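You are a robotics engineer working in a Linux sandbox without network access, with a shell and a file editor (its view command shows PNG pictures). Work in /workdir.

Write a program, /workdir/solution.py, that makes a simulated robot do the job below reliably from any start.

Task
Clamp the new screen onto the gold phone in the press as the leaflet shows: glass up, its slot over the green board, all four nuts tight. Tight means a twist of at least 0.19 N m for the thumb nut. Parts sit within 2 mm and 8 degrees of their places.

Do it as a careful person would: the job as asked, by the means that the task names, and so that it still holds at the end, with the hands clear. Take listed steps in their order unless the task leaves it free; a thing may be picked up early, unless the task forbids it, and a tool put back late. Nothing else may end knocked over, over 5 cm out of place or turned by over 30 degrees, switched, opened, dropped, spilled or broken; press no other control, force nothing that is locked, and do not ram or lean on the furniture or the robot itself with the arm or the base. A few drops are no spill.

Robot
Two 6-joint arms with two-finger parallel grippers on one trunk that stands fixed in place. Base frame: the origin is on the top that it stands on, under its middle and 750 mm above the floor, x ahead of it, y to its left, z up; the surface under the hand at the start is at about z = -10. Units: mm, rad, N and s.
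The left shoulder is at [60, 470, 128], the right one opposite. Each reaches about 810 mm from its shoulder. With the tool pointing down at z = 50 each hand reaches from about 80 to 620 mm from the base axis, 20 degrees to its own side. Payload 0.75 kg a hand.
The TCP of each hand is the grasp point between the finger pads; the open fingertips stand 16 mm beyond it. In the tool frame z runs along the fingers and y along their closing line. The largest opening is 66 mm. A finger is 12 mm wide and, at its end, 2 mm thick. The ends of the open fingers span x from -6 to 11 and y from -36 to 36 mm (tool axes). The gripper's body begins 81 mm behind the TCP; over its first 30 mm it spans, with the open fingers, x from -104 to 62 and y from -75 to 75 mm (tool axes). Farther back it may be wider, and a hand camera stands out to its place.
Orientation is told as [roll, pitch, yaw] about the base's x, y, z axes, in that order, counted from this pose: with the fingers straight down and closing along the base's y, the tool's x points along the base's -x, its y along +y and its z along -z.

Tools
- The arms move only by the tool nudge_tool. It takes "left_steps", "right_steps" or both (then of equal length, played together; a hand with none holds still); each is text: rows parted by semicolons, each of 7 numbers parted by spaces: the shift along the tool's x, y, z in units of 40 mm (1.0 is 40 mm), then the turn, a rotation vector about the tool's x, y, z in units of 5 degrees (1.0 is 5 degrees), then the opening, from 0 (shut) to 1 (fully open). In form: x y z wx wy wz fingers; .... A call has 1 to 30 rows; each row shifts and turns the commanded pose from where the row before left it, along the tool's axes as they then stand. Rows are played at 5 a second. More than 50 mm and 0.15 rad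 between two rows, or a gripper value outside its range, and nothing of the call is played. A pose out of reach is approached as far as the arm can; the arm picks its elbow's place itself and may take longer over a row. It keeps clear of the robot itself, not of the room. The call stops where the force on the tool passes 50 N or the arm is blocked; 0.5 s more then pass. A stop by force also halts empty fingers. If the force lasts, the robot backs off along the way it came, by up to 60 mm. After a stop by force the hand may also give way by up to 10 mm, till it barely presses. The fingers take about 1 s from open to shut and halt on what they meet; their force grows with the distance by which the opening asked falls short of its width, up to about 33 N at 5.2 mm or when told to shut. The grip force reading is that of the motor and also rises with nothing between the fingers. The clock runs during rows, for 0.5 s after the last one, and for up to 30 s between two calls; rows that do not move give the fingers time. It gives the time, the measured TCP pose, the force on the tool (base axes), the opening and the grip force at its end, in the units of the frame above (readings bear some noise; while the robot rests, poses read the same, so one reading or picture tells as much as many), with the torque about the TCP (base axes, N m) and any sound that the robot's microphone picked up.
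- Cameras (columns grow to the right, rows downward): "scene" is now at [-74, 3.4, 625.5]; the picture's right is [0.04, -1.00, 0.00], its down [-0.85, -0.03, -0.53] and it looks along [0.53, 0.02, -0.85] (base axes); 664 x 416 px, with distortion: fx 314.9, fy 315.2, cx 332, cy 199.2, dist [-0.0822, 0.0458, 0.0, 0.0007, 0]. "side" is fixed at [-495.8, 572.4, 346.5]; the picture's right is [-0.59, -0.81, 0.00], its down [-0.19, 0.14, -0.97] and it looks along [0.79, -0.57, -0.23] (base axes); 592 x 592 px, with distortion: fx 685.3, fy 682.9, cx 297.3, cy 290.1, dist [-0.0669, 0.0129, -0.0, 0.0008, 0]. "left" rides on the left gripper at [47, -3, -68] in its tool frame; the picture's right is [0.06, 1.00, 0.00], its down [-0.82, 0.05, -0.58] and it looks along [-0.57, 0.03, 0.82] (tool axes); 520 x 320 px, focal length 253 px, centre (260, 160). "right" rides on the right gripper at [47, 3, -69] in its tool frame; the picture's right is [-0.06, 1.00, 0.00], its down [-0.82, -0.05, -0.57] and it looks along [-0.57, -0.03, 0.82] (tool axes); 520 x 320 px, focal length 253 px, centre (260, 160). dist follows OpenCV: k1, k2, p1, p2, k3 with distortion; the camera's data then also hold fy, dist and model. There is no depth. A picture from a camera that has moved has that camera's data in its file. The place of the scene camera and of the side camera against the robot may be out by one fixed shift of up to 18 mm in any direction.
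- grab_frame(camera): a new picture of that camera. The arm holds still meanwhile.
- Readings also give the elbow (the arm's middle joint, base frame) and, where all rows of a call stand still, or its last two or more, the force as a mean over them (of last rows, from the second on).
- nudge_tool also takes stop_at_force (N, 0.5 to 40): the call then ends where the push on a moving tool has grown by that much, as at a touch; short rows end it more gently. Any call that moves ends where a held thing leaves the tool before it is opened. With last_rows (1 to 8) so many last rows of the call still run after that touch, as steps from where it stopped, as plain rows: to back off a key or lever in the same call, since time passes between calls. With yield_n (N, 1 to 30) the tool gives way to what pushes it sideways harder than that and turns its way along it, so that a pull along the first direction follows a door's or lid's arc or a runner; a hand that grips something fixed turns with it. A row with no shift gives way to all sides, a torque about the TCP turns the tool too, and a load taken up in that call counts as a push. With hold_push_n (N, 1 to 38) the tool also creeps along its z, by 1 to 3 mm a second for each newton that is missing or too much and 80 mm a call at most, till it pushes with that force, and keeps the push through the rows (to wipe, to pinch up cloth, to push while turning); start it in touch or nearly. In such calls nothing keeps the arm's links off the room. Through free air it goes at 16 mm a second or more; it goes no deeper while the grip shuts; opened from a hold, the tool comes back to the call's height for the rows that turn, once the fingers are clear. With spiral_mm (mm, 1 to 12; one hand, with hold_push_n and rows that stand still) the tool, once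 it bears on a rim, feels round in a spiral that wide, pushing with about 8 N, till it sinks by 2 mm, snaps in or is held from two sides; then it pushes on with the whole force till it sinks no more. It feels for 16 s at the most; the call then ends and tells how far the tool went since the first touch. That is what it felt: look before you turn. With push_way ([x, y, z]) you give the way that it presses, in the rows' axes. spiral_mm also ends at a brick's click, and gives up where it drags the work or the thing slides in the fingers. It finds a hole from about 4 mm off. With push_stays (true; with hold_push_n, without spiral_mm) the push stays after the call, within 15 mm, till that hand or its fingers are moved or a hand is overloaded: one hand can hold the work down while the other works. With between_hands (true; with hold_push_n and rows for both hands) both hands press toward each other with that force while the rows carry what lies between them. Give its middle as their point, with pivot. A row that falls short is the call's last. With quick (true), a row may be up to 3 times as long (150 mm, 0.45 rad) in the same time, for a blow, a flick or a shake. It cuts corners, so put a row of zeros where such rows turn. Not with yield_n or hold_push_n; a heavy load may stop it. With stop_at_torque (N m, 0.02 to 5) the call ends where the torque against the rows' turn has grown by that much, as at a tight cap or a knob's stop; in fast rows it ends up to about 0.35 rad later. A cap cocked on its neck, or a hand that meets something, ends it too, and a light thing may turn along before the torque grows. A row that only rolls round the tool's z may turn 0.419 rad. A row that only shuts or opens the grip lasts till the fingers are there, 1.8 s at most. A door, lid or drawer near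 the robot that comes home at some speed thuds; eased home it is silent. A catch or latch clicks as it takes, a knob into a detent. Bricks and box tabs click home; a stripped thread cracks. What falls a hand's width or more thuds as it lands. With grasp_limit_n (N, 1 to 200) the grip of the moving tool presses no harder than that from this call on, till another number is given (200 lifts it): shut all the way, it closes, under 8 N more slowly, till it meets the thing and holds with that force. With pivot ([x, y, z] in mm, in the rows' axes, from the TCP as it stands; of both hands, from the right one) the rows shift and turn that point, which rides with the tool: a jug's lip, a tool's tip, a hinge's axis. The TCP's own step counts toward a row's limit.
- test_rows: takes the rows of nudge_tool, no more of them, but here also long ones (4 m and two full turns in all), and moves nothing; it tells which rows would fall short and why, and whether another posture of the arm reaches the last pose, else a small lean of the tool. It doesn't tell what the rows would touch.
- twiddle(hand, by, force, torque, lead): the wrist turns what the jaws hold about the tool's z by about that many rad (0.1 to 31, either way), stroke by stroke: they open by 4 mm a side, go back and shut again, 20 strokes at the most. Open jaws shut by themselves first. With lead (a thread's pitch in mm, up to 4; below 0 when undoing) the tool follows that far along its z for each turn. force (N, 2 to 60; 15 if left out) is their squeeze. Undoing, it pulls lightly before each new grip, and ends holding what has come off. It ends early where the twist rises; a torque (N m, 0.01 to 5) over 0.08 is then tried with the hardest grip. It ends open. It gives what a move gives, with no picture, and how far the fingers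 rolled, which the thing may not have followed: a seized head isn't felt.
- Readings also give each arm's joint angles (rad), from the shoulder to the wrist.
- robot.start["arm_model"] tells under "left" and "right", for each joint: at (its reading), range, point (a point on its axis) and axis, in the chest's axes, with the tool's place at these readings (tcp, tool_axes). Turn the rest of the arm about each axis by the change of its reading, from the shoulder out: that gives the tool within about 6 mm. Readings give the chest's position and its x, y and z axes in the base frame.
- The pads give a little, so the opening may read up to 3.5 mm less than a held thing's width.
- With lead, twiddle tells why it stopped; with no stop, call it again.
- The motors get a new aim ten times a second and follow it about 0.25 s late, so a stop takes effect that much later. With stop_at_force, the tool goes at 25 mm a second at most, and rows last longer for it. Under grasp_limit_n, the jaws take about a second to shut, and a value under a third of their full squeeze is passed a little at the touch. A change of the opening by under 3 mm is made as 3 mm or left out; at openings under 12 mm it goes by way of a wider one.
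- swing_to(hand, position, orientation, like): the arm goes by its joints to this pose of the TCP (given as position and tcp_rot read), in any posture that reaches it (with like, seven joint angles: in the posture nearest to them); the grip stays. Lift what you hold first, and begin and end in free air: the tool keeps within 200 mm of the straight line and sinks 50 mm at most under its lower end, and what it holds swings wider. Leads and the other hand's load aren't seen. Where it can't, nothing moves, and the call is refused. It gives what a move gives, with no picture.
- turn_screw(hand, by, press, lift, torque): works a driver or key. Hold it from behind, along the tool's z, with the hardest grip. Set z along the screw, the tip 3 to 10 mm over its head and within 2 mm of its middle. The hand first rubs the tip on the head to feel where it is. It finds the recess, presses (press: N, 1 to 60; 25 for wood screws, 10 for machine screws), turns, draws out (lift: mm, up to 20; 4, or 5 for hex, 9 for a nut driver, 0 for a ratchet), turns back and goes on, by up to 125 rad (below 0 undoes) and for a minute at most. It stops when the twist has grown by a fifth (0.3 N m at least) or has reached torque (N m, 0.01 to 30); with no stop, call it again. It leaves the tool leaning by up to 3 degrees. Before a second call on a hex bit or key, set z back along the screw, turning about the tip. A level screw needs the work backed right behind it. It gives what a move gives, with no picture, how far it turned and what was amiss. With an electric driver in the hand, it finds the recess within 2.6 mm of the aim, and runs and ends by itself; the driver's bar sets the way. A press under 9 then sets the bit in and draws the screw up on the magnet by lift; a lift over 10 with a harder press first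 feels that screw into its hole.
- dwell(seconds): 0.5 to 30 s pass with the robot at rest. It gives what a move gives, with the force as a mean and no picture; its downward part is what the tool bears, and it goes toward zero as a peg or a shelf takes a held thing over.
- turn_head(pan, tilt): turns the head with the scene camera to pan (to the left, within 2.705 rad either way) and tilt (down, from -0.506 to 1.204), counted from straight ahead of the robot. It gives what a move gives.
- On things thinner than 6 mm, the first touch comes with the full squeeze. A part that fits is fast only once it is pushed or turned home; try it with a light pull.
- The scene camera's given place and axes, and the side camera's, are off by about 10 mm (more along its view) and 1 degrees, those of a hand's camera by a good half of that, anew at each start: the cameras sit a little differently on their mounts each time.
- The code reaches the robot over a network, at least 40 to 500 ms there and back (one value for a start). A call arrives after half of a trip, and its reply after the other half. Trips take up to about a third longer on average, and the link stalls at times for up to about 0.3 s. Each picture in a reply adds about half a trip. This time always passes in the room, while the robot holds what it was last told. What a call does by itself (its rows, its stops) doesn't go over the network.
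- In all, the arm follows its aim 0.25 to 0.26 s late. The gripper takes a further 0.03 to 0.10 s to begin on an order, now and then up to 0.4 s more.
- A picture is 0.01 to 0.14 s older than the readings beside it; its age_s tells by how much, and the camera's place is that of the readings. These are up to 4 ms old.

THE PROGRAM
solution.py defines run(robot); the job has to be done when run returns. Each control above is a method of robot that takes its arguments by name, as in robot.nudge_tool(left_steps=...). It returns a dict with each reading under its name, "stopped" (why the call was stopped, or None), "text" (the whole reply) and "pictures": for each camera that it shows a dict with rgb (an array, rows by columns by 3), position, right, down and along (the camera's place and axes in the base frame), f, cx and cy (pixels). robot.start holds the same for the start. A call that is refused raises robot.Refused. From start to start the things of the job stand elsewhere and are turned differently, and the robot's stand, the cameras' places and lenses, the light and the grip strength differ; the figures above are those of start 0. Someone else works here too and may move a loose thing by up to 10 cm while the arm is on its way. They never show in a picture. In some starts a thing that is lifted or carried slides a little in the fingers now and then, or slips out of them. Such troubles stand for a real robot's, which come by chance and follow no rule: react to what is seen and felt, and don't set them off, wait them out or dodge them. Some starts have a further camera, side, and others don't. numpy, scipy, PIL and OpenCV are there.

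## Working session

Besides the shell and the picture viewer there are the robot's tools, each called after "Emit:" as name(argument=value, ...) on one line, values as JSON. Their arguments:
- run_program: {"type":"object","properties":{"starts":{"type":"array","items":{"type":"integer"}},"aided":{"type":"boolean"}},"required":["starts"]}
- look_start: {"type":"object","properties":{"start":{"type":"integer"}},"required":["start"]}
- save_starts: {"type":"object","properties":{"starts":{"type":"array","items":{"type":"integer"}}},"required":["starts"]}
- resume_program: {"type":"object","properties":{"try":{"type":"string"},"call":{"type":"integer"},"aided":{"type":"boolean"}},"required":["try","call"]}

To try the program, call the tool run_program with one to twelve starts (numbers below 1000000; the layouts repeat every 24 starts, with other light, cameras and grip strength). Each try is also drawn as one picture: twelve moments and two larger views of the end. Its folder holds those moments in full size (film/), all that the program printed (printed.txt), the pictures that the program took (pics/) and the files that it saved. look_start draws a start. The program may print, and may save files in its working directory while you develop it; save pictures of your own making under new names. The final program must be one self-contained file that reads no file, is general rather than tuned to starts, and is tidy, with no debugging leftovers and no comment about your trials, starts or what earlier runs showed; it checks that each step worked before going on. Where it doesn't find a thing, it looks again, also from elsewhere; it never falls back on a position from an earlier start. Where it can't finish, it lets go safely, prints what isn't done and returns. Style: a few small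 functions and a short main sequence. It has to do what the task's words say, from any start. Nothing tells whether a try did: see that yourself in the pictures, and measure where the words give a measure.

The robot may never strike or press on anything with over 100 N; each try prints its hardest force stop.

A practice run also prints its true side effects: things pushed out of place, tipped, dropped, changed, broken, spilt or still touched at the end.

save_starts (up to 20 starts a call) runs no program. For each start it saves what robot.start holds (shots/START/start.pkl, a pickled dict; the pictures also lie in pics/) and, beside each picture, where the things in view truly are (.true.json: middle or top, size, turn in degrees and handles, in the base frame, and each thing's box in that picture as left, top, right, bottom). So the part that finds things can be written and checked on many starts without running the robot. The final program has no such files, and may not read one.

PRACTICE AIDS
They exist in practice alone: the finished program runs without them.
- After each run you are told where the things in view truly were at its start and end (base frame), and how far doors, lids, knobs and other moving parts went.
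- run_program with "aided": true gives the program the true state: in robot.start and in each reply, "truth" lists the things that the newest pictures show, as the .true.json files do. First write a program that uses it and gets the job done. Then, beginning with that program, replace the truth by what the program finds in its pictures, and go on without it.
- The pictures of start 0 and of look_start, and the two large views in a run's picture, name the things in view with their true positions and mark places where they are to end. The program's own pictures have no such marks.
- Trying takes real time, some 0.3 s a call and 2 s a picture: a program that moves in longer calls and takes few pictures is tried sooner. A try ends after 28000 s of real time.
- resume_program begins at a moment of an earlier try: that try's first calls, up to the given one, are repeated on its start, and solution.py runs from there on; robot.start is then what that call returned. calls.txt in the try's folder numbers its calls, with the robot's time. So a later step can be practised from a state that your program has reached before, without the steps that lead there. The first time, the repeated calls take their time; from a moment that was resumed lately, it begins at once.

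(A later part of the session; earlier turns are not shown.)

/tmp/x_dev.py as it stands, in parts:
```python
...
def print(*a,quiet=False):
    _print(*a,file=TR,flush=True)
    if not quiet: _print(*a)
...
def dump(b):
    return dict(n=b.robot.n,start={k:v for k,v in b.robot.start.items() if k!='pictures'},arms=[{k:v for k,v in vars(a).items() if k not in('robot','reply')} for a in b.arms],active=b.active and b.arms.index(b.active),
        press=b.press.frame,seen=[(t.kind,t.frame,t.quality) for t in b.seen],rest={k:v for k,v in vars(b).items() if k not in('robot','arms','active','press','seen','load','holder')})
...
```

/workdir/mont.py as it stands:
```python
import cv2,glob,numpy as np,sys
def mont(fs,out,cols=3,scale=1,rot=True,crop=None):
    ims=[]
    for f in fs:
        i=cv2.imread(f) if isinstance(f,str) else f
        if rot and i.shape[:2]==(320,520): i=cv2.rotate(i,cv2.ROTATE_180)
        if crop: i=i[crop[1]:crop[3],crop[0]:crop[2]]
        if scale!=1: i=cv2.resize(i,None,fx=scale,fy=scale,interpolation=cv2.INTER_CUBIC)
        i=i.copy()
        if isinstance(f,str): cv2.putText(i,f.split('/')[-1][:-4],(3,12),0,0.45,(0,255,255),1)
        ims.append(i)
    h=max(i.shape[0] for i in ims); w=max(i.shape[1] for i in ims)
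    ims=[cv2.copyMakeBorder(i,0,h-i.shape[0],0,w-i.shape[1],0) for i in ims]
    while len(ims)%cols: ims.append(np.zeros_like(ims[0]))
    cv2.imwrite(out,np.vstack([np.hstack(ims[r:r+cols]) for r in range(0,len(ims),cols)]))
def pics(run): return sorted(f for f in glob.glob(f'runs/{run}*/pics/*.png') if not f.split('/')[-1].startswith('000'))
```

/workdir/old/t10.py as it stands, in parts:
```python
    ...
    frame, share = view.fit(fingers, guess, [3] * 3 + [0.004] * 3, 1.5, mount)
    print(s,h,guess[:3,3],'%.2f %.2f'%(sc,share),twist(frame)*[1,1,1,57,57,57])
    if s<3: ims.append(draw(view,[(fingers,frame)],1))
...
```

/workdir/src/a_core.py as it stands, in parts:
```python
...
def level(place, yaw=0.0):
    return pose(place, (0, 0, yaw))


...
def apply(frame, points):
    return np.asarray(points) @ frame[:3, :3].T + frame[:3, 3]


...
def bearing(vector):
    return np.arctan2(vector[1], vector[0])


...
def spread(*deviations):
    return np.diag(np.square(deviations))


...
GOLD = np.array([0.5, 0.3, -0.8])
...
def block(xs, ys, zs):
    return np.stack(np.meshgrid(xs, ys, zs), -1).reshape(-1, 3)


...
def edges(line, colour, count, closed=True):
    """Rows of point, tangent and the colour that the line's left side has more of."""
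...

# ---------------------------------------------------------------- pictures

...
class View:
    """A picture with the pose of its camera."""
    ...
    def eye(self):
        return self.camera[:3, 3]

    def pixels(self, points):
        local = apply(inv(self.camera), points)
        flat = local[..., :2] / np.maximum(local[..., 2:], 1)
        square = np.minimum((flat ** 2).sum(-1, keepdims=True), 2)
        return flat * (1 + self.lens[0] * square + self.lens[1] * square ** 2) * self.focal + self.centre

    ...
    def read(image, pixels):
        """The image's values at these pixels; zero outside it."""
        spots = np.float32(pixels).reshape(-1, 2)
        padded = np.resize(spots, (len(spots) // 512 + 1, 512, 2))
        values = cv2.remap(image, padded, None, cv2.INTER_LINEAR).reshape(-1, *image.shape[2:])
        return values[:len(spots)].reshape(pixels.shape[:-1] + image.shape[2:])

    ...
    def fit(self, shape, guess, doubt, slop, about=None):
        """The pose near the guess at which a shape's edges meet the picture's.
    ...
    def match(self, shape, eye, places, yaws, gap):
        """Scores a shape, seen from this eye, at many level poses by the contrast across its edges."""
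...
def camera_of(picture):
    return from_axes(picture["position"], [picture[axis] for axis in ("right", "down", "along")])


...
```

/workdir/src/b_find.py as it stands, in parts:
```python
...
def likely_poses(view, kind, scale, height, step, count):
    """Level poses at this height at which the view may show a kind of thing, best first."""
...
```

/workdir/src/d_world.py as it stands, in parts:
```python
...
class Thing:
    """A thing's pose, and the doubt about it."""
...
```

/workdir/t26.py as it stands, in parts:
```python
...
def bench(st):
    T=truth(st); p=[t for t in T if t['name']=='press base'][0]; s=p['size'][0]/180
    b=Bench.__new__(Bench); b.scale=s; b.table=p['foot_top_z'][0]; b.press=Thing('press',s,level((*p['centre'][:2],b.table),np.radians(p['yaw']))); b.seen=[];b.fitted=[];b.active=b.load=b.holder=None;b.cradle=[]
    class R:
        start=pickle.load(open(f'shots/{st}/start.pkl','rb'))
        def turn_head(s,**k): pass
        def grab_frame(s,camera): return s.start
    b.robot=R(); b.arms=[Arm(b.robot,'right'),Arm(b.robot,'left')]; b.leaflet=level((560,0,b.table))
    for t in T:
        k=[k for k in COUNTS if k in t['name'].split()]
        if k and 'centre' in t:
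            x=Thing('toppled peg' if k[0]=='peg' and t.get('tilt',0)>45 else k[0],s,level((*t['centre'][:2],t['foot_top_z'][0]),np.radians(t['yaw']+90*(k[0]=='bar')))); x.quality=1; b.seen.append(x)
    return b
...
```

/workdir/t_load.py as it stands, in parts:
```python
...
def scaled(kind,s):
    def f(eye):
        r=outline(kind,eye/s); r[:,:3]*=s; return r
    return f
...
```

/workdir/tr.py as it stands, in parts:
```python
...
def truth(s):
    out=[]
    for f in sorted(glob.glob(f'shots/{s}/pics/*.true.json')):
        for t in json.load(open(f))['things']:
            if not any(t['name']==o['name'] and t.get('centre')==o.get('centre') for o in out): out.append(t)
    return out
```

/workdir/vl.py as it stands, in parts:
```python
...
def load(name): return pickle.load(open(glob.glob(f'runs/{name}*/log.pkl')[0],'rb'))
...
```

Emit:
run_program(starts=[0,20,2,5], aided=true)

```text
start 0: the program ran to its end; ended at 130 s after 59 calls; force stops 0; side effects: none; picture: runs/025_start0/film.png
truly, at the start (base frame, mm): press base middle [305.0, 21.0, 25.0], turned -90.0 degrees; brass peg middle [257.0, 131.0, 8.0], turned 27.0 degrees; brass peg middle [331.0, 270.0, -4.0], turned -50.0 degrees; brass peg middle [314.0, 326.0, 8.0], turned 31.0 degrees; brass peg middle [50.0, 199.0, 8.0], turned -168.0 degrees; brass peg middle [516.0, 330.0, 8.0], turned -102.0 degrees; brass peg middle [292.0, -109.0, 8.0], turned 102.0 degrees; gold phone middle [178.0, -165.0, -6.0], turned 21.0 degrees; new screen middle [290.0, -234.0, 3.0], turned 5.0 degrees; blue rubber pad middle [241.0, -406.0, -7.0], turned -68.0 degrees; pressure plate middle [370.0, -291.0, -5.0], turned 6.0 degrees; red clamp bar middle [511.0, -216.0, -5.0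], turned 19.0 degrees; red clamp bar middle [392.0, -159.0, -5.0], turned 0.0 degrees; yellow washer middle [310.0, 242.0, -7.0], turned -84.0 degrees; yellow washer middle [412.0, 119.0, -7.0], turned -171.0 degrees; yellow washer middle [161.0, 73.0, -7.0], turned -8.0 degrees
truly, at the end (base frame, mm): press base middle [305.0, 21.0, 25.0], turned -90.0 degrees; brass peg middle [257.0, 131.0, 8.0], turned 27.0 degrees; brass peg middle [331.0, 270.0, -4.0], turned -50.0 degrees; brass peg middle [314.0, 326.0, 8.0], turned 31.0 degrees; brass peg middle [50.0, 199.0, 8.0], turned -168.0 degrees; brass peg middle [516.0, 330.0, 8.0], turned -102.0 degrees; brass peg middle [292.0, -109.0, 8.0], turned 102.0 degrees; gold phone middle [178.0, -165.0, -6.0], turned 21.0 degrees; new screen middle [290.0, -234.0, 3.0], turned 5.0 degrees; blue rubber pad middle [241.0, -406.0, -7.0], turned -68.0 degrees; pressure plate middle [370.0, -291.0, -5.0], turned 6.0 degrees; red clamp bar middle [511.0, -216.0, -5.0], turned 19.0 degrees; red clamp bar middle [392.0, -159.0, -5.0], turned 0.0 degrees; yellow washer middle [310.0, 242.0, -7.0], turned -84.0 degrees; yellow washer middle [412.0, 119.0, -7.0], turned -171.0 degrees; yellow washer middle [161.0, 73.0, -7.0], turned -8.0 degrees
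   !! stopped 56 nudge_tool stopped in row 10 (right hand): the arm was blocked; the commanded pose is now the measured one
   TROUBLE 56 move
Not done, since the right arm was stopped: stopped in row 10 (right hand): the arm was blocked; the commanded pose is now the measured one. Parts left to fit: peg, phone, screen, pad, plate, bar, washer, nut. The nuts are not all tight.
end: fitted 0 call 59 t 89 cpu 14

start 20: the program ran to its end; ended at 133 s after 59 calls; force stops 0; side effects: none; picture: runs/025_start20/film.png
truly, at the start (base frame, mm): press base middle [201.0, 17.0, 26.0], turned -137.0 degrees; brass peg middle [341.0, 81.0, 9.0], turned -144.0 degrees; brass peg middle [347.0, 223.0, 9.0], turned 166.0 degrees; brass peg middle [387.0, 284.0, 9.0], turned 50.0 degrees; brass peg middle [363.0, 333.0, 9.0], turned -51.0 degrees; brass peg middle [303.0, 219.0, 15.0], turned -46.0 degrees; brass peg middle [404.0, 134.0, 9.0], turned 110.0 degrees; gold phone middle [357.0, -115.0, -4.0], turned 0.0 degrees; new screen middle [371.0, -209.0, 5.0], turned 0.0 degrees; blue rubber pad middle [190.0, -222.0, -5.0], turned -14.0 degrees; pressure plate middle [582.0, -293.0, -3.0], turned 34.0 degrees; red clamp bar middle [401.0, 51.0, -3.0], turned -150.0 degrees; red clamp bar middle [302.0, -324.0, -3.0], turned -89.0 degrees; yellow washer middle [84.0, 161.0, -5.0], turned 43.0 degrees; yellow washer middle [310.0, 225.0, -5.0], turned 85.0 degrees; yellow washer middle [420.0, 343.0, -5.0], turned 86.0 degrees
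truly, at the end (base frame, mm): press base middle [201.0, 17.0, 26.0], turned -137.0 degrees; brass peg middle [341.0, 81.0, 9.0], turned -144.0 degrees; brass peg middle [347.0, 223.0, 9.0], turned 166.0 degrees; brass peg middle [387.0, 284.0, 9.0], turned 50.0 degrees; brass peg middle [363.0, 333.0, 9.0], turned -51.0 degrees; brass peg middle [303.0, 219.0, 15.0], turned -46.0 degrees; brass peg middle [404.0, 134.0, 9.0], turned 110.0 degrees; gold phone middle [357.0, -115.0, -4.0], turned 0.0 degrees; new screen middle [371.0, -209.0, 5.0], turned 0.0 degrees; blue rubber pad middle [190.0, -222.0, -5.0], turned -14.0 degrees; pressure plate middle [582.0, -293.0, -3.0], turned 34.0 degrees; red clamp bar middle [401.0, 51.0, -3.0], turned -150.0 degrees; red clamp bar middle [302.0, -324.0, -3.0], turned -89.0 degrees; yellow washer middle [84.0, 161.0, -5.0], turned 43.0 degrees; yellow washer middle [310.0, 225.0, -5.0], turned 85.0 degrees; yellow washer middle [420.0, 343.0, -5.0], turned 86.0 degrees
   !! stopped 56 nudge_tool stopped in row 12 (right hand): the arm was blocked; the commanded pose is now the measured one
   TROUBLE 56 move
Not done, since the right arm was stopped: stopped in row 12 (right hand): the arm was blocked; the commanded pose is now the measured one. Parts left to fit: peg, phone, screen, pad, plate, bar, washer, nut. The nuts are not all tight.
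end: fitted 0 call 59 t 91 cpu 14

start 2: the program ran to its end; ended at 139 s after 59 calls; force stops 0; side effects: none; picture: runs/025_start2/film.png
truly, at the start (base frame, mm): press base middle [179.0, 31.0, 33.0], turned -174.0 degrees; brass peg middle [473.0, 37.0, 16.0], turned -177.0 degrees; brass peg middle [62.0, 61.0, 16.0], turned -87.0 degrees; brass peg middle [171.0, 261.0, 16.0], turned 62.0 degrees; brass peg middle [289.0, 133.0, 16.0], turned -94.0 degrees; brass peg middle [458.0, 306.0, 16.0], turned -29.0 degrees; brass peg middle [230.0, 308.0, 16.0], turned -116.0 degrees; gold phone middle [179.0, -127.0, 3.0], turned -179.0 degrees; new screen middle [236.0, -243.0, 11.0], turned 3.0 degrees; blue rubber pad middle [203.0, -380.0, 2.0], turned -55.0 degrees; pressure plate middle [497.0, -313.0, 4.0], turned -105.0 degrees; red clamp bar middle [349.0, -154.0, 4.0], turned -172.0 degrees; red clamp bar middle [468.0, -119.0, 4.0], turned -176.0 degrees; yellow washer middle [72.0, 326.0, 2.0], turned -62.0 degrees; yellow washer middle [317.0, 349.0, 2.0], turned 48.0 degrees; yellow washer middle [344.0, 164.0, 2.0], turned 92.0 degrees
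truly, at the end (base frame, mm): press base middle [179.0, 31.0, 33.0], turned -174.0 degrees; brass peg middle [473.0, 37.0, 16.0], turned -177.0 degrees; brass peg middle [62.0, 61.0, 16.0], turned -87.0 degrees; brass peg middle [171.0, 261.0, 16.0], turned 62.0 degrees; brass peg middle [289.0, 133.0, 16.0], turned -94.0 degrees; brass peg middle [458.0, 306.0, 16.0], turned -29.0 degrees; brass peg middle [230.0, 308.0, 16.0], turned -116.0 degrees; gold phone middle [179.0, -127.0, 3.0], turned -179.0 degrees; new screen middle [236.0, -243.0, 11.0], turned 3.0 degrees; blue rubber pad middle [203.0, -380.0, 2.0], turned -55.0 degrees; pressure plate middle [497.0, -313.0, 4.0], turned -105.0 degrees; red clamp bar middle [349.0, -154.0, 4.0], turned -172.0 degrees; red clamp bar middle [468.0, -119.0, 4.0], turned -176.0 degrees; yellow washer middle [72.0, 326.0, 2.0], turned -62.0 degrees; yellow washer middle [317.0, 349.0, 2.0], turned 48.0 degrees; yellow washer middle [344.0, 164.0, 2.0], turned 92.0 degrees
   !! stopped 56 nudge_tool stopped in row 10 (right hand): the arm was blocked; the commanded pose is now the measured one
   TROUBLE 56 move
Not done, since the right arm was stopped: stopped in row 10 (right hand): the arm was blocked; the commanded pose is now the measured one. Parts left to fit: peg, phone, screen, pad, plate, bar, washer, nut. The nuts are not all tight.
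end: fitted 0 call 59 t 92 cpu 13

start 5: the program ran to its end; ended at 1081 s after 533 calls; force stops 0; side effects: none; picture: runs/025_start5/film.png
truly, at the start (base frame, mm): press base middle [168.0, -61.0, 29.0], turned -109.0 degrees; brass peg middle [325.0, 94.0, 12.0], turned 51.0 degrees; brass peg middle [145.0, 133.0, 12.0], turned -81.0 degrees; brass peg middle [282.0, 250.0, 12.0], turned -31.0 degrees; brass peg middle [345.0, 59.0, 12.0], turned -115.0 degrees; brass peg middle [111.0, 272.0, 12.0], turned -16.0 degrees; brass peg middle [331.0, 203.0, 12.0], turned -160.0 degrees; gold phone middle [240.0, -216.0, -1.0], turned -5.0 degrees; new screen middle [242.0, -334.0, 7.0], turned -5.0 degrees; blue rubber pad middle [344.0, -465.0, -2.0], turned 47.0 degrees; pressure plate middle [519.0, -427.0, 0.0], turned -152.0 degrees; red clamp bar middle [43.0, -221.0, 0.0], turned 142.0 degrees; red clamp bar middle [380.0, -245.0, 0.0], turned -167.0 degrees; yellow washer middle [363.0, 163.0, -2.0], turned 100.0 degrees; yellow washer middle [296.0, -26.0, -2.0], turned 39.0 degrees; yellow washer middle [420.0, 183.0, -2.0], turned 132.0 degrees
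truly, at the end (base frame, mm): press base middle [168.0, -61.0, 29.0], turned -109.0 degrees; brass peg middle [216.0, -28.0, 16.0], turned 29.0 degrees; brass peg middle [156.0, -158.0, 6.0], turned 160.0 degrees; brass peg middle [120.0, -94.0, 16.0], turned -67.0 degrees; brass peg middle [151.0, -5.0, 16.0], turned 165.0 degrees; brass peg middle [147.0, -122.0, 16.0], turned -8.0 degrees; brass peg middle [184.0, -117.0, 16.0], turned 168.0 degrees; gold phone middle [240.0, -216.0, -1.0], turned -5.0 degrees; new screen middle [242.0, -334.0, 7.0], turned -5.0 degrees; blue rubber pad middle [344.0, -465.0, -2.0], turned 47.0 degrees; pressure plate middle [519.0, -427.0, 0.0], turned -152.0 degrees; red clamp bar middle [43.0, -221.0, 0.0], turned 142.0 degrees; red clamp bar middle [380.0, -245.0, 0.0], turned -167.0 degrees; yellow washer middle [363.0, 163.0, -2.0], turned 100.0 degrees; yellow washer middle [296.0, -26.0, -2.0], turned 39.0 degrees; yellow washer middle [420.0, 183.0, -2.0], turned 132.0 degrees
survey 89 s 0.950 [168.8 -59.3  -5.5]  21
   TROUBLE 230 confirm
Looking again: the peg does not lie on its seat.
survey 272 s 0.950 [168.6 -58.9  -5.3]  17
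   TROUBLE 346 confirm
Looking again: the peg does not lie on its seat.
survey 387 s 0.950 [168.4 -58.9  -5.7]  16
   TROUBLE 391 pick
Looking again: the peg is not where it was.
survey 433 s 0.950 [168.5 -58.9  -6. ]  16
   TROUBLE 437 pick
Looking again: the peg is not where it was.
survey 479 s 0.950 [168.5 -58.8  -6. ]  16
   TROUBLE 483 pick
Looking again: the peg is not where it was.
survey 525 s 0.950 [168.7 -58.8  -5.9]  16
   TROUBLE 529 pick
Not done, since the peg is not where it was. Parts left to fit: peg, phone, screen, pad, plate, bar, washer, nut. The nuts are not all tight.
end: fitted 5 call 533 t 918 cpu 260 pe1.3 pe1.1 pe1.0 pe0.7 pe1.1
```

```bash
cd /workdir; tail -12 runs/025_start0/trace.txt; sed -n '54,58p' runs/025_start0/calls.txt | cut -c1-400; echo; sed -n '/^step 0/,/survey 272/p' runs/025_start5/trace.txt | cut -c1-150 | awk 'NR<60'
```

```text
      48 move  [ 0.1 -1.9 -0.3 -0.1  0.1  0.2] F [-4.1  8.8 -2.5]
      50 move  [-4.7 -0.5  1.2 -1.2 -0.2 -0.3] F [ 6.2 -1.7  2.1]
      53 grip 66.0 0.1
      54 move z210.0 [ 0.9  0.8 -2.   0.5  0.4 -0.3] F [-8.5  0.6 -3.9]
   !! stopped 56 nudge_tool stopped in row 10 (right hand): the arm was blocked; the commanded pose is now the measured one
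      56 move z210.0 [49.2 56.9  4.5  3.5 -2.9 17.7] F [-0.5  1.5  1.4]
   TROUBLE 56 move
Not done, since the right arm was stopped: stopped in row 10 (right hand): the arm was blocked; the commanded pose is now the measured one. Parts left to fit: peg, phone, screen, pad, plate, bar, washer, nut. The nuts are not all tight.
      57 grip 66.0 0.2
      58 move z214.5 [ 0.  0.  0.  0. -0.  0.] F [-1.2  2.9  1.3]
      59 move z190.0 [ 1.7 -2.6 -0.1 -0.4 -0.1  0.4] F [-4.7 -2.  -3. ]
end: fitted 0 call 59 t 89 cpu 14 
54 119.0 s nudge_tool
55 119.2 s grab_frame
56 123.8 s nudge_tool
57 125.0 s nudge_tool
58 126.8 s nudge_tool

step 0 peg call 89 t 151
   89 peg [336. 201.] q0.99 left 0 cost 0.7 
      90 move z100.0 [-5.1  0.3 -1.6 -0.4 -0.1 -0.4] F [ 8.  -6.4 -0.6]
      92 move z65.0 [-0.2 -1.   0.8  0.3  0.1  0.1] F [ 0.8 -0.3  4.2]
      93 move z40.0 [ 0.8 -0.4 -0.4 -0.   0.   0.1] F [ 1.  -1.5  3. ]
      94 refit peg 0.98 [ 0.4  0.1 -0.  -0.  -0.   0.1] z-0.2
      95 pick z14.9 [ 0.4 -0.9  1.3 -0.3 -0.2 -0.1] F [ 0.4 -0.8  4. ]
      96 refit peg 1.00 [-0.1 -0.3  0.4 -0.  -0.2  1.6] z0.2
      97 grip 9.7 32.8
      98 move z40.6 [ 1.8 -1.2  0.3 -0.2 -0.3 -0. ] F [-1.   0.3 -4.4]
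      99 load 0.55 [ -3.8  -0.  -15.9] pitch -0.0
      100 move z107.4 [ 0.3  1.  -2.1  0.3 -0.6 -0. ] F [-4.  11.2 -1.9]
      101 load 0.55 [ -3.8  -0.  -15.9] pitch -0.0
      101 refit press 0.96 [-0.4  0.1  0.2  0.   0.1  0. ] z0.2
      102 move z77.0 [-0.1  3.  -3.   0.6  0.2  0.1] F [ 0.2 -1.2  3.4]
      103 move z32.5 [ 0.7 -0.1 -1.   0.2 -0.  -0.3] F [ 0.7 -1.7  2.2]
      104 load 0.45 [ -3.8  -0.  -15.9] pitch -0.0
      104 refit press 0.89 [ 0.3 -0.1  0.2  0.1  0.1 -0.1] z0.5
      105 lower z20.2 [-0.2 -0.4 -0.   0.  -0.  -0.2] F [ 1.3 -0.7  3.4]
      107 grip 22.9 0.0
      108 move z82.0 [ 0.8 -1.5  3.6 -0.7 -0.3  0.1] F [ 1.  -0.1 -5.8]
      109 grip 66.1 0.1
      110 refit peg 0.88 [-0.1 -1.3 -3.5  0.1  0.1  0.4] z1.8
      110 refit press 0.92 [ 0.   0.   0.1 -0.1  0.   0. ] z0.6
      110 CONFIRM peg [-1.3 -0.4 -3.5]
step 1 peg call 110 t 175
   110 peg [329.  92.] q0.98 left 0 cost 1.1 
      111 move z100.0 [-0.3 -0.3 -2.3  0.1  0.7 -0.1] F [ 7.  -9.4 -0.7]
      113 move z63.5 [-1.6  1.  -2.   0.2 -0.   0. ] F [1.  0.1 2.4]
      114 move z38.5 [-0.4 -1.5  1.   0.3 -0.  -0.1] F [ 0.  -1.7  3.6]
      115 refit peg 1.00 [0.4 0.4 0.8 0.  0.  0.6] z-1.0
      117 trim [-0.6 -1.6] -> [-0.  -0.3]
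      118 pick z14.2 [ 0.2 -0.5  1.2 -0.1 -0.1 -0.3] F [ 0.5 -0.8  3.7]
      119 refit peg 0.96 [-0.1 -0.1  1.  -0.2 -0.1 -0.5] z0.0
      120 grip 9.7 33.7
      121 move z40.0 [ 1.8 -2.1  2.7 -0.6 -0.5  0.1] F [ 0.6 -2.7 -5.4]
      122 load 0.30 [ -3.3   0.  -15.7] pitch 0.0
      123 move z107.2 [-2.8  1.2 -0.9  0.6 -0.4 -0.5] F [-4.8 14.1 -2.9]
      124 load 0.50 [ -3.3   0.  -15.7] pitch 0.0
      124 refit press 0.95 [-0.5  0.1 -0.2  0.   0.   0.1] z0.4
      125 move z77.0 [ 1.8  4.1 -3.6  0.6  0.1  0. ] F [-0.3 -2.3  3.7]
      126 move z32.4 [-0.6 -0.2  0.1  0.1 -0.   0.2] F [ 1.2 -0.4  1.7]
      127 load 0.55 [ -3.3   0.  -15.7] pitch 0.0
      127 refit press 0.88 [ 0.4  0.2  0.1  0.   0.1 -0. ] z0.5
      129 trim [-0.8 -0.1] -> [-1.1  0.2]
      131 trim [-1.1  0.2] -> [-0.6 -0.4]
      133 trim [-0.6 -0.4] -> [-0.8 -0.2]
      135 trim [-0.8 -0.2] -> [ 1.5 -0.5]
      136 lower z19.9 [ 0.5 -2.   8.6 -0.6 -0.3 -0.1] F [ 1.5 -6.1 11.8]
      137 lower z16.9 [ 0.6 -2.4 11.5 -0.8 -0.3 -0.2] F [-4.7 10.6 11.1]
      138 move z40.4 [ 1.6 -3.5  6.1 -0.6 -0.3 -0. ] F [ 0.1 -0.8 -4.9]
      139 move z32.5 [-1.3  3.8 -4.1  0.4 -0.1 -0.3] F [-0.6  0.4  3.9]
      140 load 0.55 [ -3.3   0.  -15.7] pitch 0.0
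      140 refit press 0.85 [ 0.1  0.2  0.2  0.  -0.   0. ] z0.7
      142 trim [-1.3  3.7] -> [-1.2  2.5]
      144 trim [-1.2  2.5] -> [ 0.  -0.9]
      146 trim [ 0.  -0.9] -> [ 0.5 -1.2]
      148 trim [ 0.5 -1.2] -> [-0.  -0.8]
      149 lower z20.1 [ 0.1 -0.   3.5  0.1 -0.  -0. ] F [-3.3  5.8  1.2]
```

View /workdir/runs/025_start0/film.png

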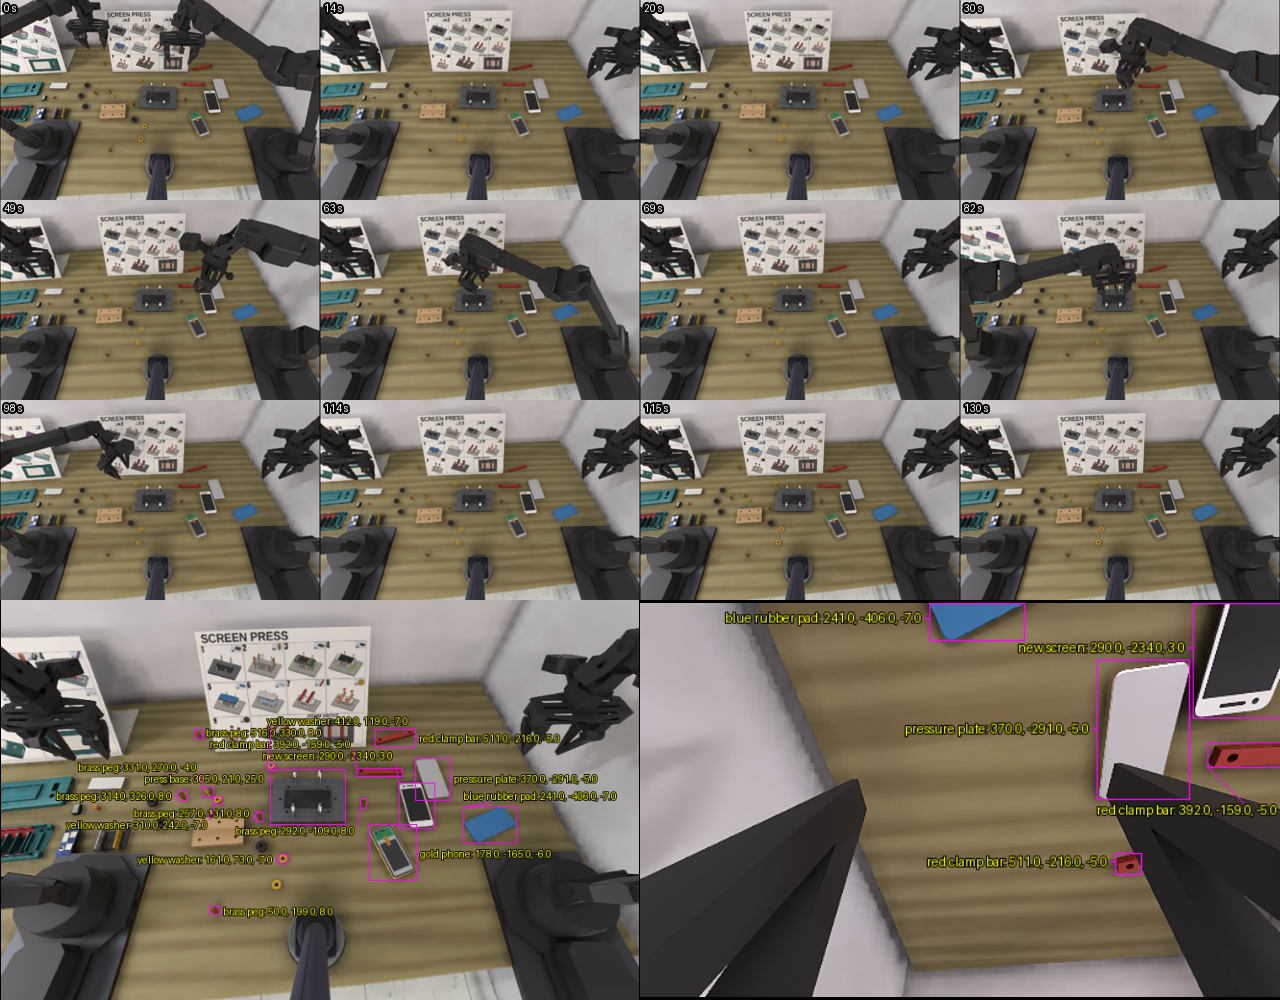

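```bash
cd /workdir && cat t_load.py tr.py && cat > t27.py <<'E'
from t_load import *
from tr import truth
from PIL import Image
tiles=[]
for st in range(24):
    S=pickle.load(open(f'shots/{st}/start.pkl','rb')); p=S['pictures']['scene']; v=View(p,camera_of(p))
    T=truth(st); z=[t for t in T if t['name']=='press base'][0]['foot_top_z'][0]
    x,y=np.mgrid[900:-150:-6,900:-900:-6]
    im=np.uint8(View.read(np.float32(p['rgb']),v.pixels(np.stack([x,y,np.full(x.shape,z)],-1)))).copy()
    for yy in (-700,-600,600): cv2.line(im,((900-yy)//6,0),((900-yy)//6,12),(255,0,0),1); cv2.line(im,((900-yy)//6,100),((900-yy)//6,110),(255,0,0),1)
    for xx in (600,700): cv2.line(im,(200,(900-xx)//6),(212,(900-xx)//6),(255,0,0),1)
    cv2.putText(im,str(st),(3,165),0,.6,(255,255,0),2); tiles.append(im)
Image.fromarray(np.vstack([np.hstack(tiles[i:i+4]) for i in range(0,24,4)])).save('v/a.png')
E
python t27.py
```

```text
import glob
exec(''.join(open(f).read() for f in sorted(glob.glob('/workdir/src/*.py'))))
import pickle,time
from mont import mont
np.set_printoptions(suppress=True,precision=2,linewidth=170)
def draw(view,items,k=2,crop=None):
    o=cv2.resize(np.uint8(np.clip((view.rgb-12)/255,0,1)**.75*255*(.6+.4*view.free[...,None]))[...,::-1],None,fx=k,fy=k,interpolation=cv2.INTER_CUBIC)
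    for it in items:
        shape,T=it[:2]; col=it[2] if len(it)>2 else (0,255,0)
        for p in view.pixels(apply(T,shape(apply(inv(T),view.eye))[:,:3])):
            if abs(p).max()<5000: cv2.circle(o,(int((p[0]+.5)*k),int((p[1]+.5)*k)),1 if k>2 else 0,col,-1)
    return o
def scaled(kind,s):
    def f(eye):
        r=outline(kind,eye/s); r[:,:3]*=s; return r
    return f
import json
def loadpic(f):
    j=json.load(open(f[:-4]+'.json')); j['rgb']=cv2.imread(f)[...,::-1]; return j
def mkview(l):
    v=View(l['pic'],l['hand']@l['mount'])
    hide_fingers(v,l['hand'],l['width'])
    return v
def rect(v,F,w,h,k=3,grid=20):
    X,Y=np.meshgrid(np.arange(-w,w,1/k),np.arange(h,-h,-1/k))
    im=np.uint8(np.clip(v.read(v.rgb,v.pixels(apply(F,np.stack([X,Y,0*X],-1))))-12,0,255))[...,::-1].copy()
    for x in range(-(w//grid)*grid,w,grid):
        for y in range(-(h//grid)*grid,h,grid): cv2.circle(im,(int((x+w)*k),int((h-y)*k)),1+(x==0 and y==0),(255,0,0),-1)
    return im
import json,glob,pickle
def truth(s):
    out=[]
    for f in sorted(glob.glob(f'shots/{s}/pics/*.true.json')):
        for t in json.load(open(f))['things']:
            if not any(t['name']==o['name'] and t.get('centre')==o.get('centre') for o in out): out.append(t)
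    return out
```

View /workdir/v/a.png

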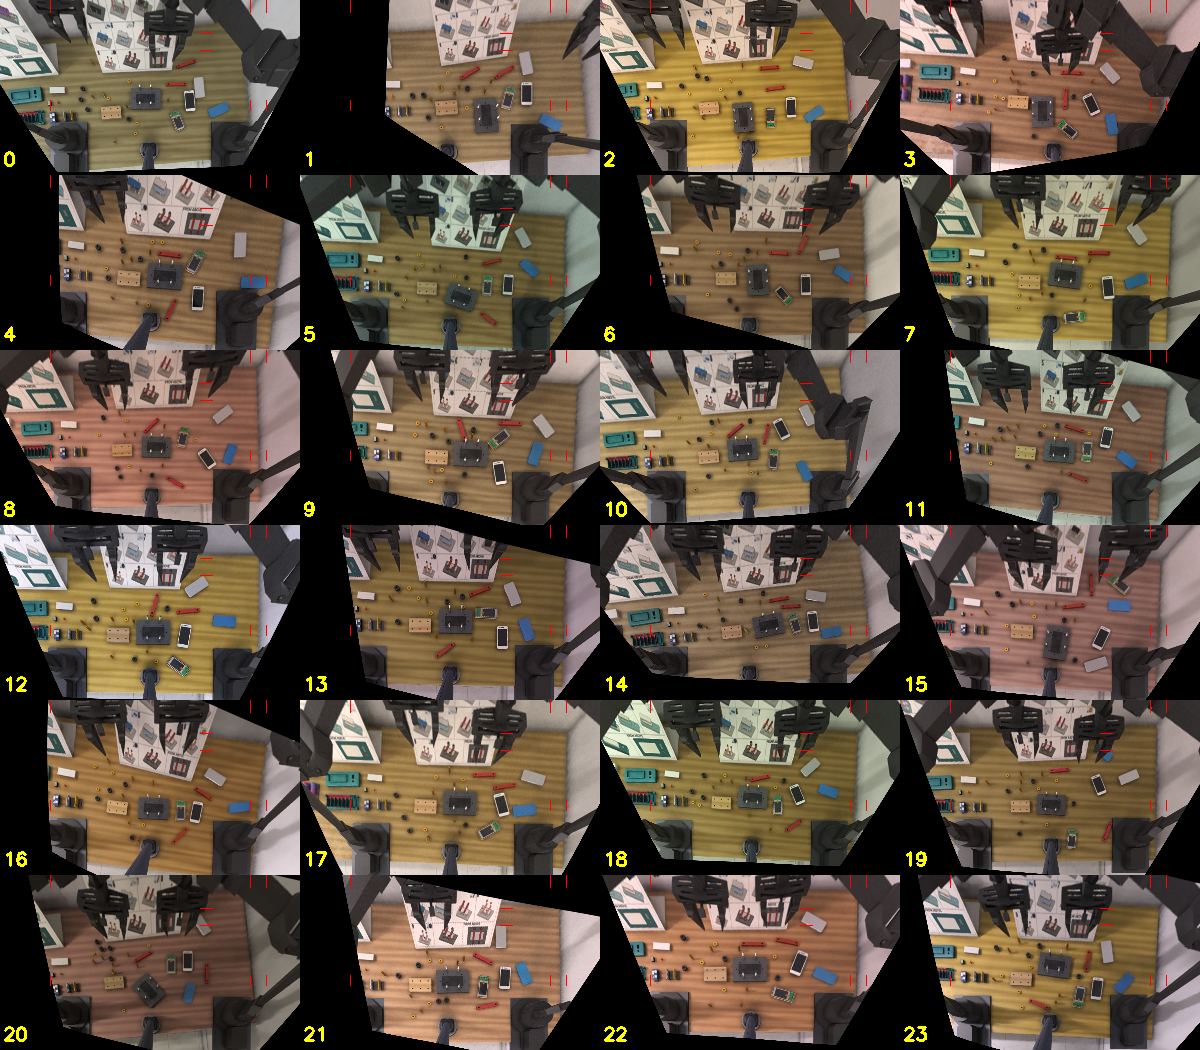

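```bash
cd /workdir; cat > t27.py <<'E'
from t_load import *
from tr import truth
from PIL import Image
tiles=[]
shape=lambda eye: edges([(-500,0,0),(0,0,0),(0,350,0)],GOLD,80,False)
acc=[]; C={}
for st in range(24):
    S=pickle.load(open(f'shots/{st}/start.pkl','rb')); p=S['pictures']['scene']; v=View(p,camera_of(p))
    T=truth(st); P=[t for t in T if t['name']=='press base'][0]; z=P['foot_top_z'][0]
    pr=Thing('press',P['size'][0]/180,level((*P['centre'][:2],z),np.radians(P['yaw'])))
    fr=v.fit(pr.shape,pr.frame,spread(10,10,14,.015,.015,.015),25,v.camera)[0]; v.camera=pr.frame@inv(fr)@v.camera
    g=block(range(560,900,12),range(-950,-420,12),np.arange(-.3,.3,.025))
    F,sc=v.match(shape,np.array([0,0,2000]),g*(1,1,0)+(0,0,z),g[:,2],10)[0]
    F,sh,_=v.fit(shape,F,spread(10,10,.1,.001,.001,.05),12)
    L=likely_poses(v,'leaflet',1,z,12,1); L=v.fit(scaled("leaflet", 1), L[0], spread(10, 10, 0.1, 0.001, 0.001, 0.05), 10)[0] if L else np.eye(4)
    C[st]=(F,L)
    Q=np.array([apply(inv(F),t['centre'])[:2] for t in T if 'centre' in t and any(k in t['name'] for k in ('peg','washer','nut','pad','plate','bar','phone','screen'))])
    print(st,F[:2,3].round(),'%.1f'%np.degrees(bearing(F[:,0])),'%.2f %.2f'%(sc,sh),'leaflet',(inv(F)@L)[:2,3].round(),'%.1f'%np.degrees(bearing((inv(F)@L)[:,0])),'parts',Q.min(0).round(),Q.max(0).round())
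    x,y=np.mgrid[100:-800:-6,1600:-200:-6]
    im=np.uint8(View.read(np.float32(p['rgb']),v.pixels(apply(F,np.stack([x,y,0*x],-1))))).copy()
    cv2.putText(im,str(st),(3,145),0,.6,(255,255,0),2); tiles.append(im)
pickle.dump(C,open('rooms.pkl','wb'))
Image.fromarray(np.vstack([np.hstack(tiles[i:i+4]) for i in range(0,24,4)])).save('v/a.png')
E
python t27.py
```

```text
0 [ 771. -528.] 6.5 0.53 0.41 leaflet [-228.  625.] -4.6 parts [-633.  181.] [-156.  900.]
1 [ 788. -750.] 4.8 0.69 0.89 leaflet [-199.  605.] 4.1 parts [-596.  208.] [-244.  890.]
2 [ 778. -525.] 6.1 0.72 0.68 leaflet [-205.  628.] -1.0 parts [-650.  205.] [-230.  921.]
3 [ 584. -454.] 15.2 0.31 0.26 leaflet [ 17. 466.] -20.5 parts [-375.  170.] [ 50. 891.]
4 [ 668. -751.] -7.0 0.64 0.74 leaflet [-222.  600.] 2.0 parts [-677.  135.] [-291.  943.]
5 [ 653. -678.] -1.9 0.86 0.90 leaflet [-211.  584.] -3.4 parts [-624.  203.] [-142.  932.]
6 [ 673. -642.] 2.4 0.63 0.70 leaflet [-112.  511.] -2.7 parts [-478.  116.] [-173.  953.]
7 [ 688. -698.] -1.6 0.81 0.84 leaflet [-219.  618.] 0.6 parts [-664.  189.] [-178.  907.]
8 [ 767. -600.] 2.9 0.60 0.82 leaflet [-213.  510.] -1.1 parts [-659.  168.] [-253.  936.]
9 [ 687. -735.] -2.0 0.73 0.86 leaflet [-220.  619.] -0.2 parts [-612.  187.] [-254.  931.]
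10 [ 783. -533.] 5.2 0.43 0.49 leaflet [-214.  598.] -0.4 parts [-646.  213.] [-277.  906.]
11 [ 661. -696.] -5.1 0.74 0.90 leaflet [-201.  560.] -2.9 parts [-572.  202.] [-158.  989.]
12 [ 709. -624.] 0.1 0.98 0.96 leaflet [-195.  666.] -0.8 parts [-643.  199.] [-192.  998.]
13 [ 687. -644.] -1.1 0.78 0.80 leaflet [-172.  600.] -1.0 parts [-561.  208.] [-204.  962.]
14 [ 797. -650.] 6.3 0.56 0.70 leaflet [-226.  610.] -0.3 parts [-571.  223.] [-275.  945.]
15 [ 679. -655.] -2.8 0.48 0.85 leaflet [-223.  700.] -1.7 parts [-648.  234.] [-151. 1009.]
16 [ 608. -663.] -6.3 0.92 0.95 leaflet [-238.  624.] -7.2 parts [-638.  112.] [-222.  959.]
17 [ 705. -666.] -1.7 0.84 0.88 leaflet [-212.  655.] 0.4 parts [-658.  191.] [-257.  802.]
18 [ 710. -634.] -2.0 0.83 0.81 leaflet [-215.  598.] -0.2 parts [-616.  158.] [-230.  973.]
19 [ 711. -614.] -0.0 0.75 0.81 leaflet [-197.  599.] 1.4 parts [-666.  160.] [-157.  989.]
20 [ 705. -535.] 7.0 0.47 0.41 leaflet [-111.  736.] -2.9 parts [-532.  255.] [-93. 906.]
21 [ 709. -647.] 0.4 0.85 0.98 leaflet [-248.  622.] 1.2 parts [-641.  210.] [-193. 1002.]
22 [ 812. -605.] -1.0 0.78 0.78 leaflet [-243.  618.] 1.9 parts [-738.  178.] [-255.  934.]
23 [ 688. -653.] -3.3 0.91 0.86 leaflet [-221.  635.] -0.2 parts [-640.  183.] [-253.  957.]
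```

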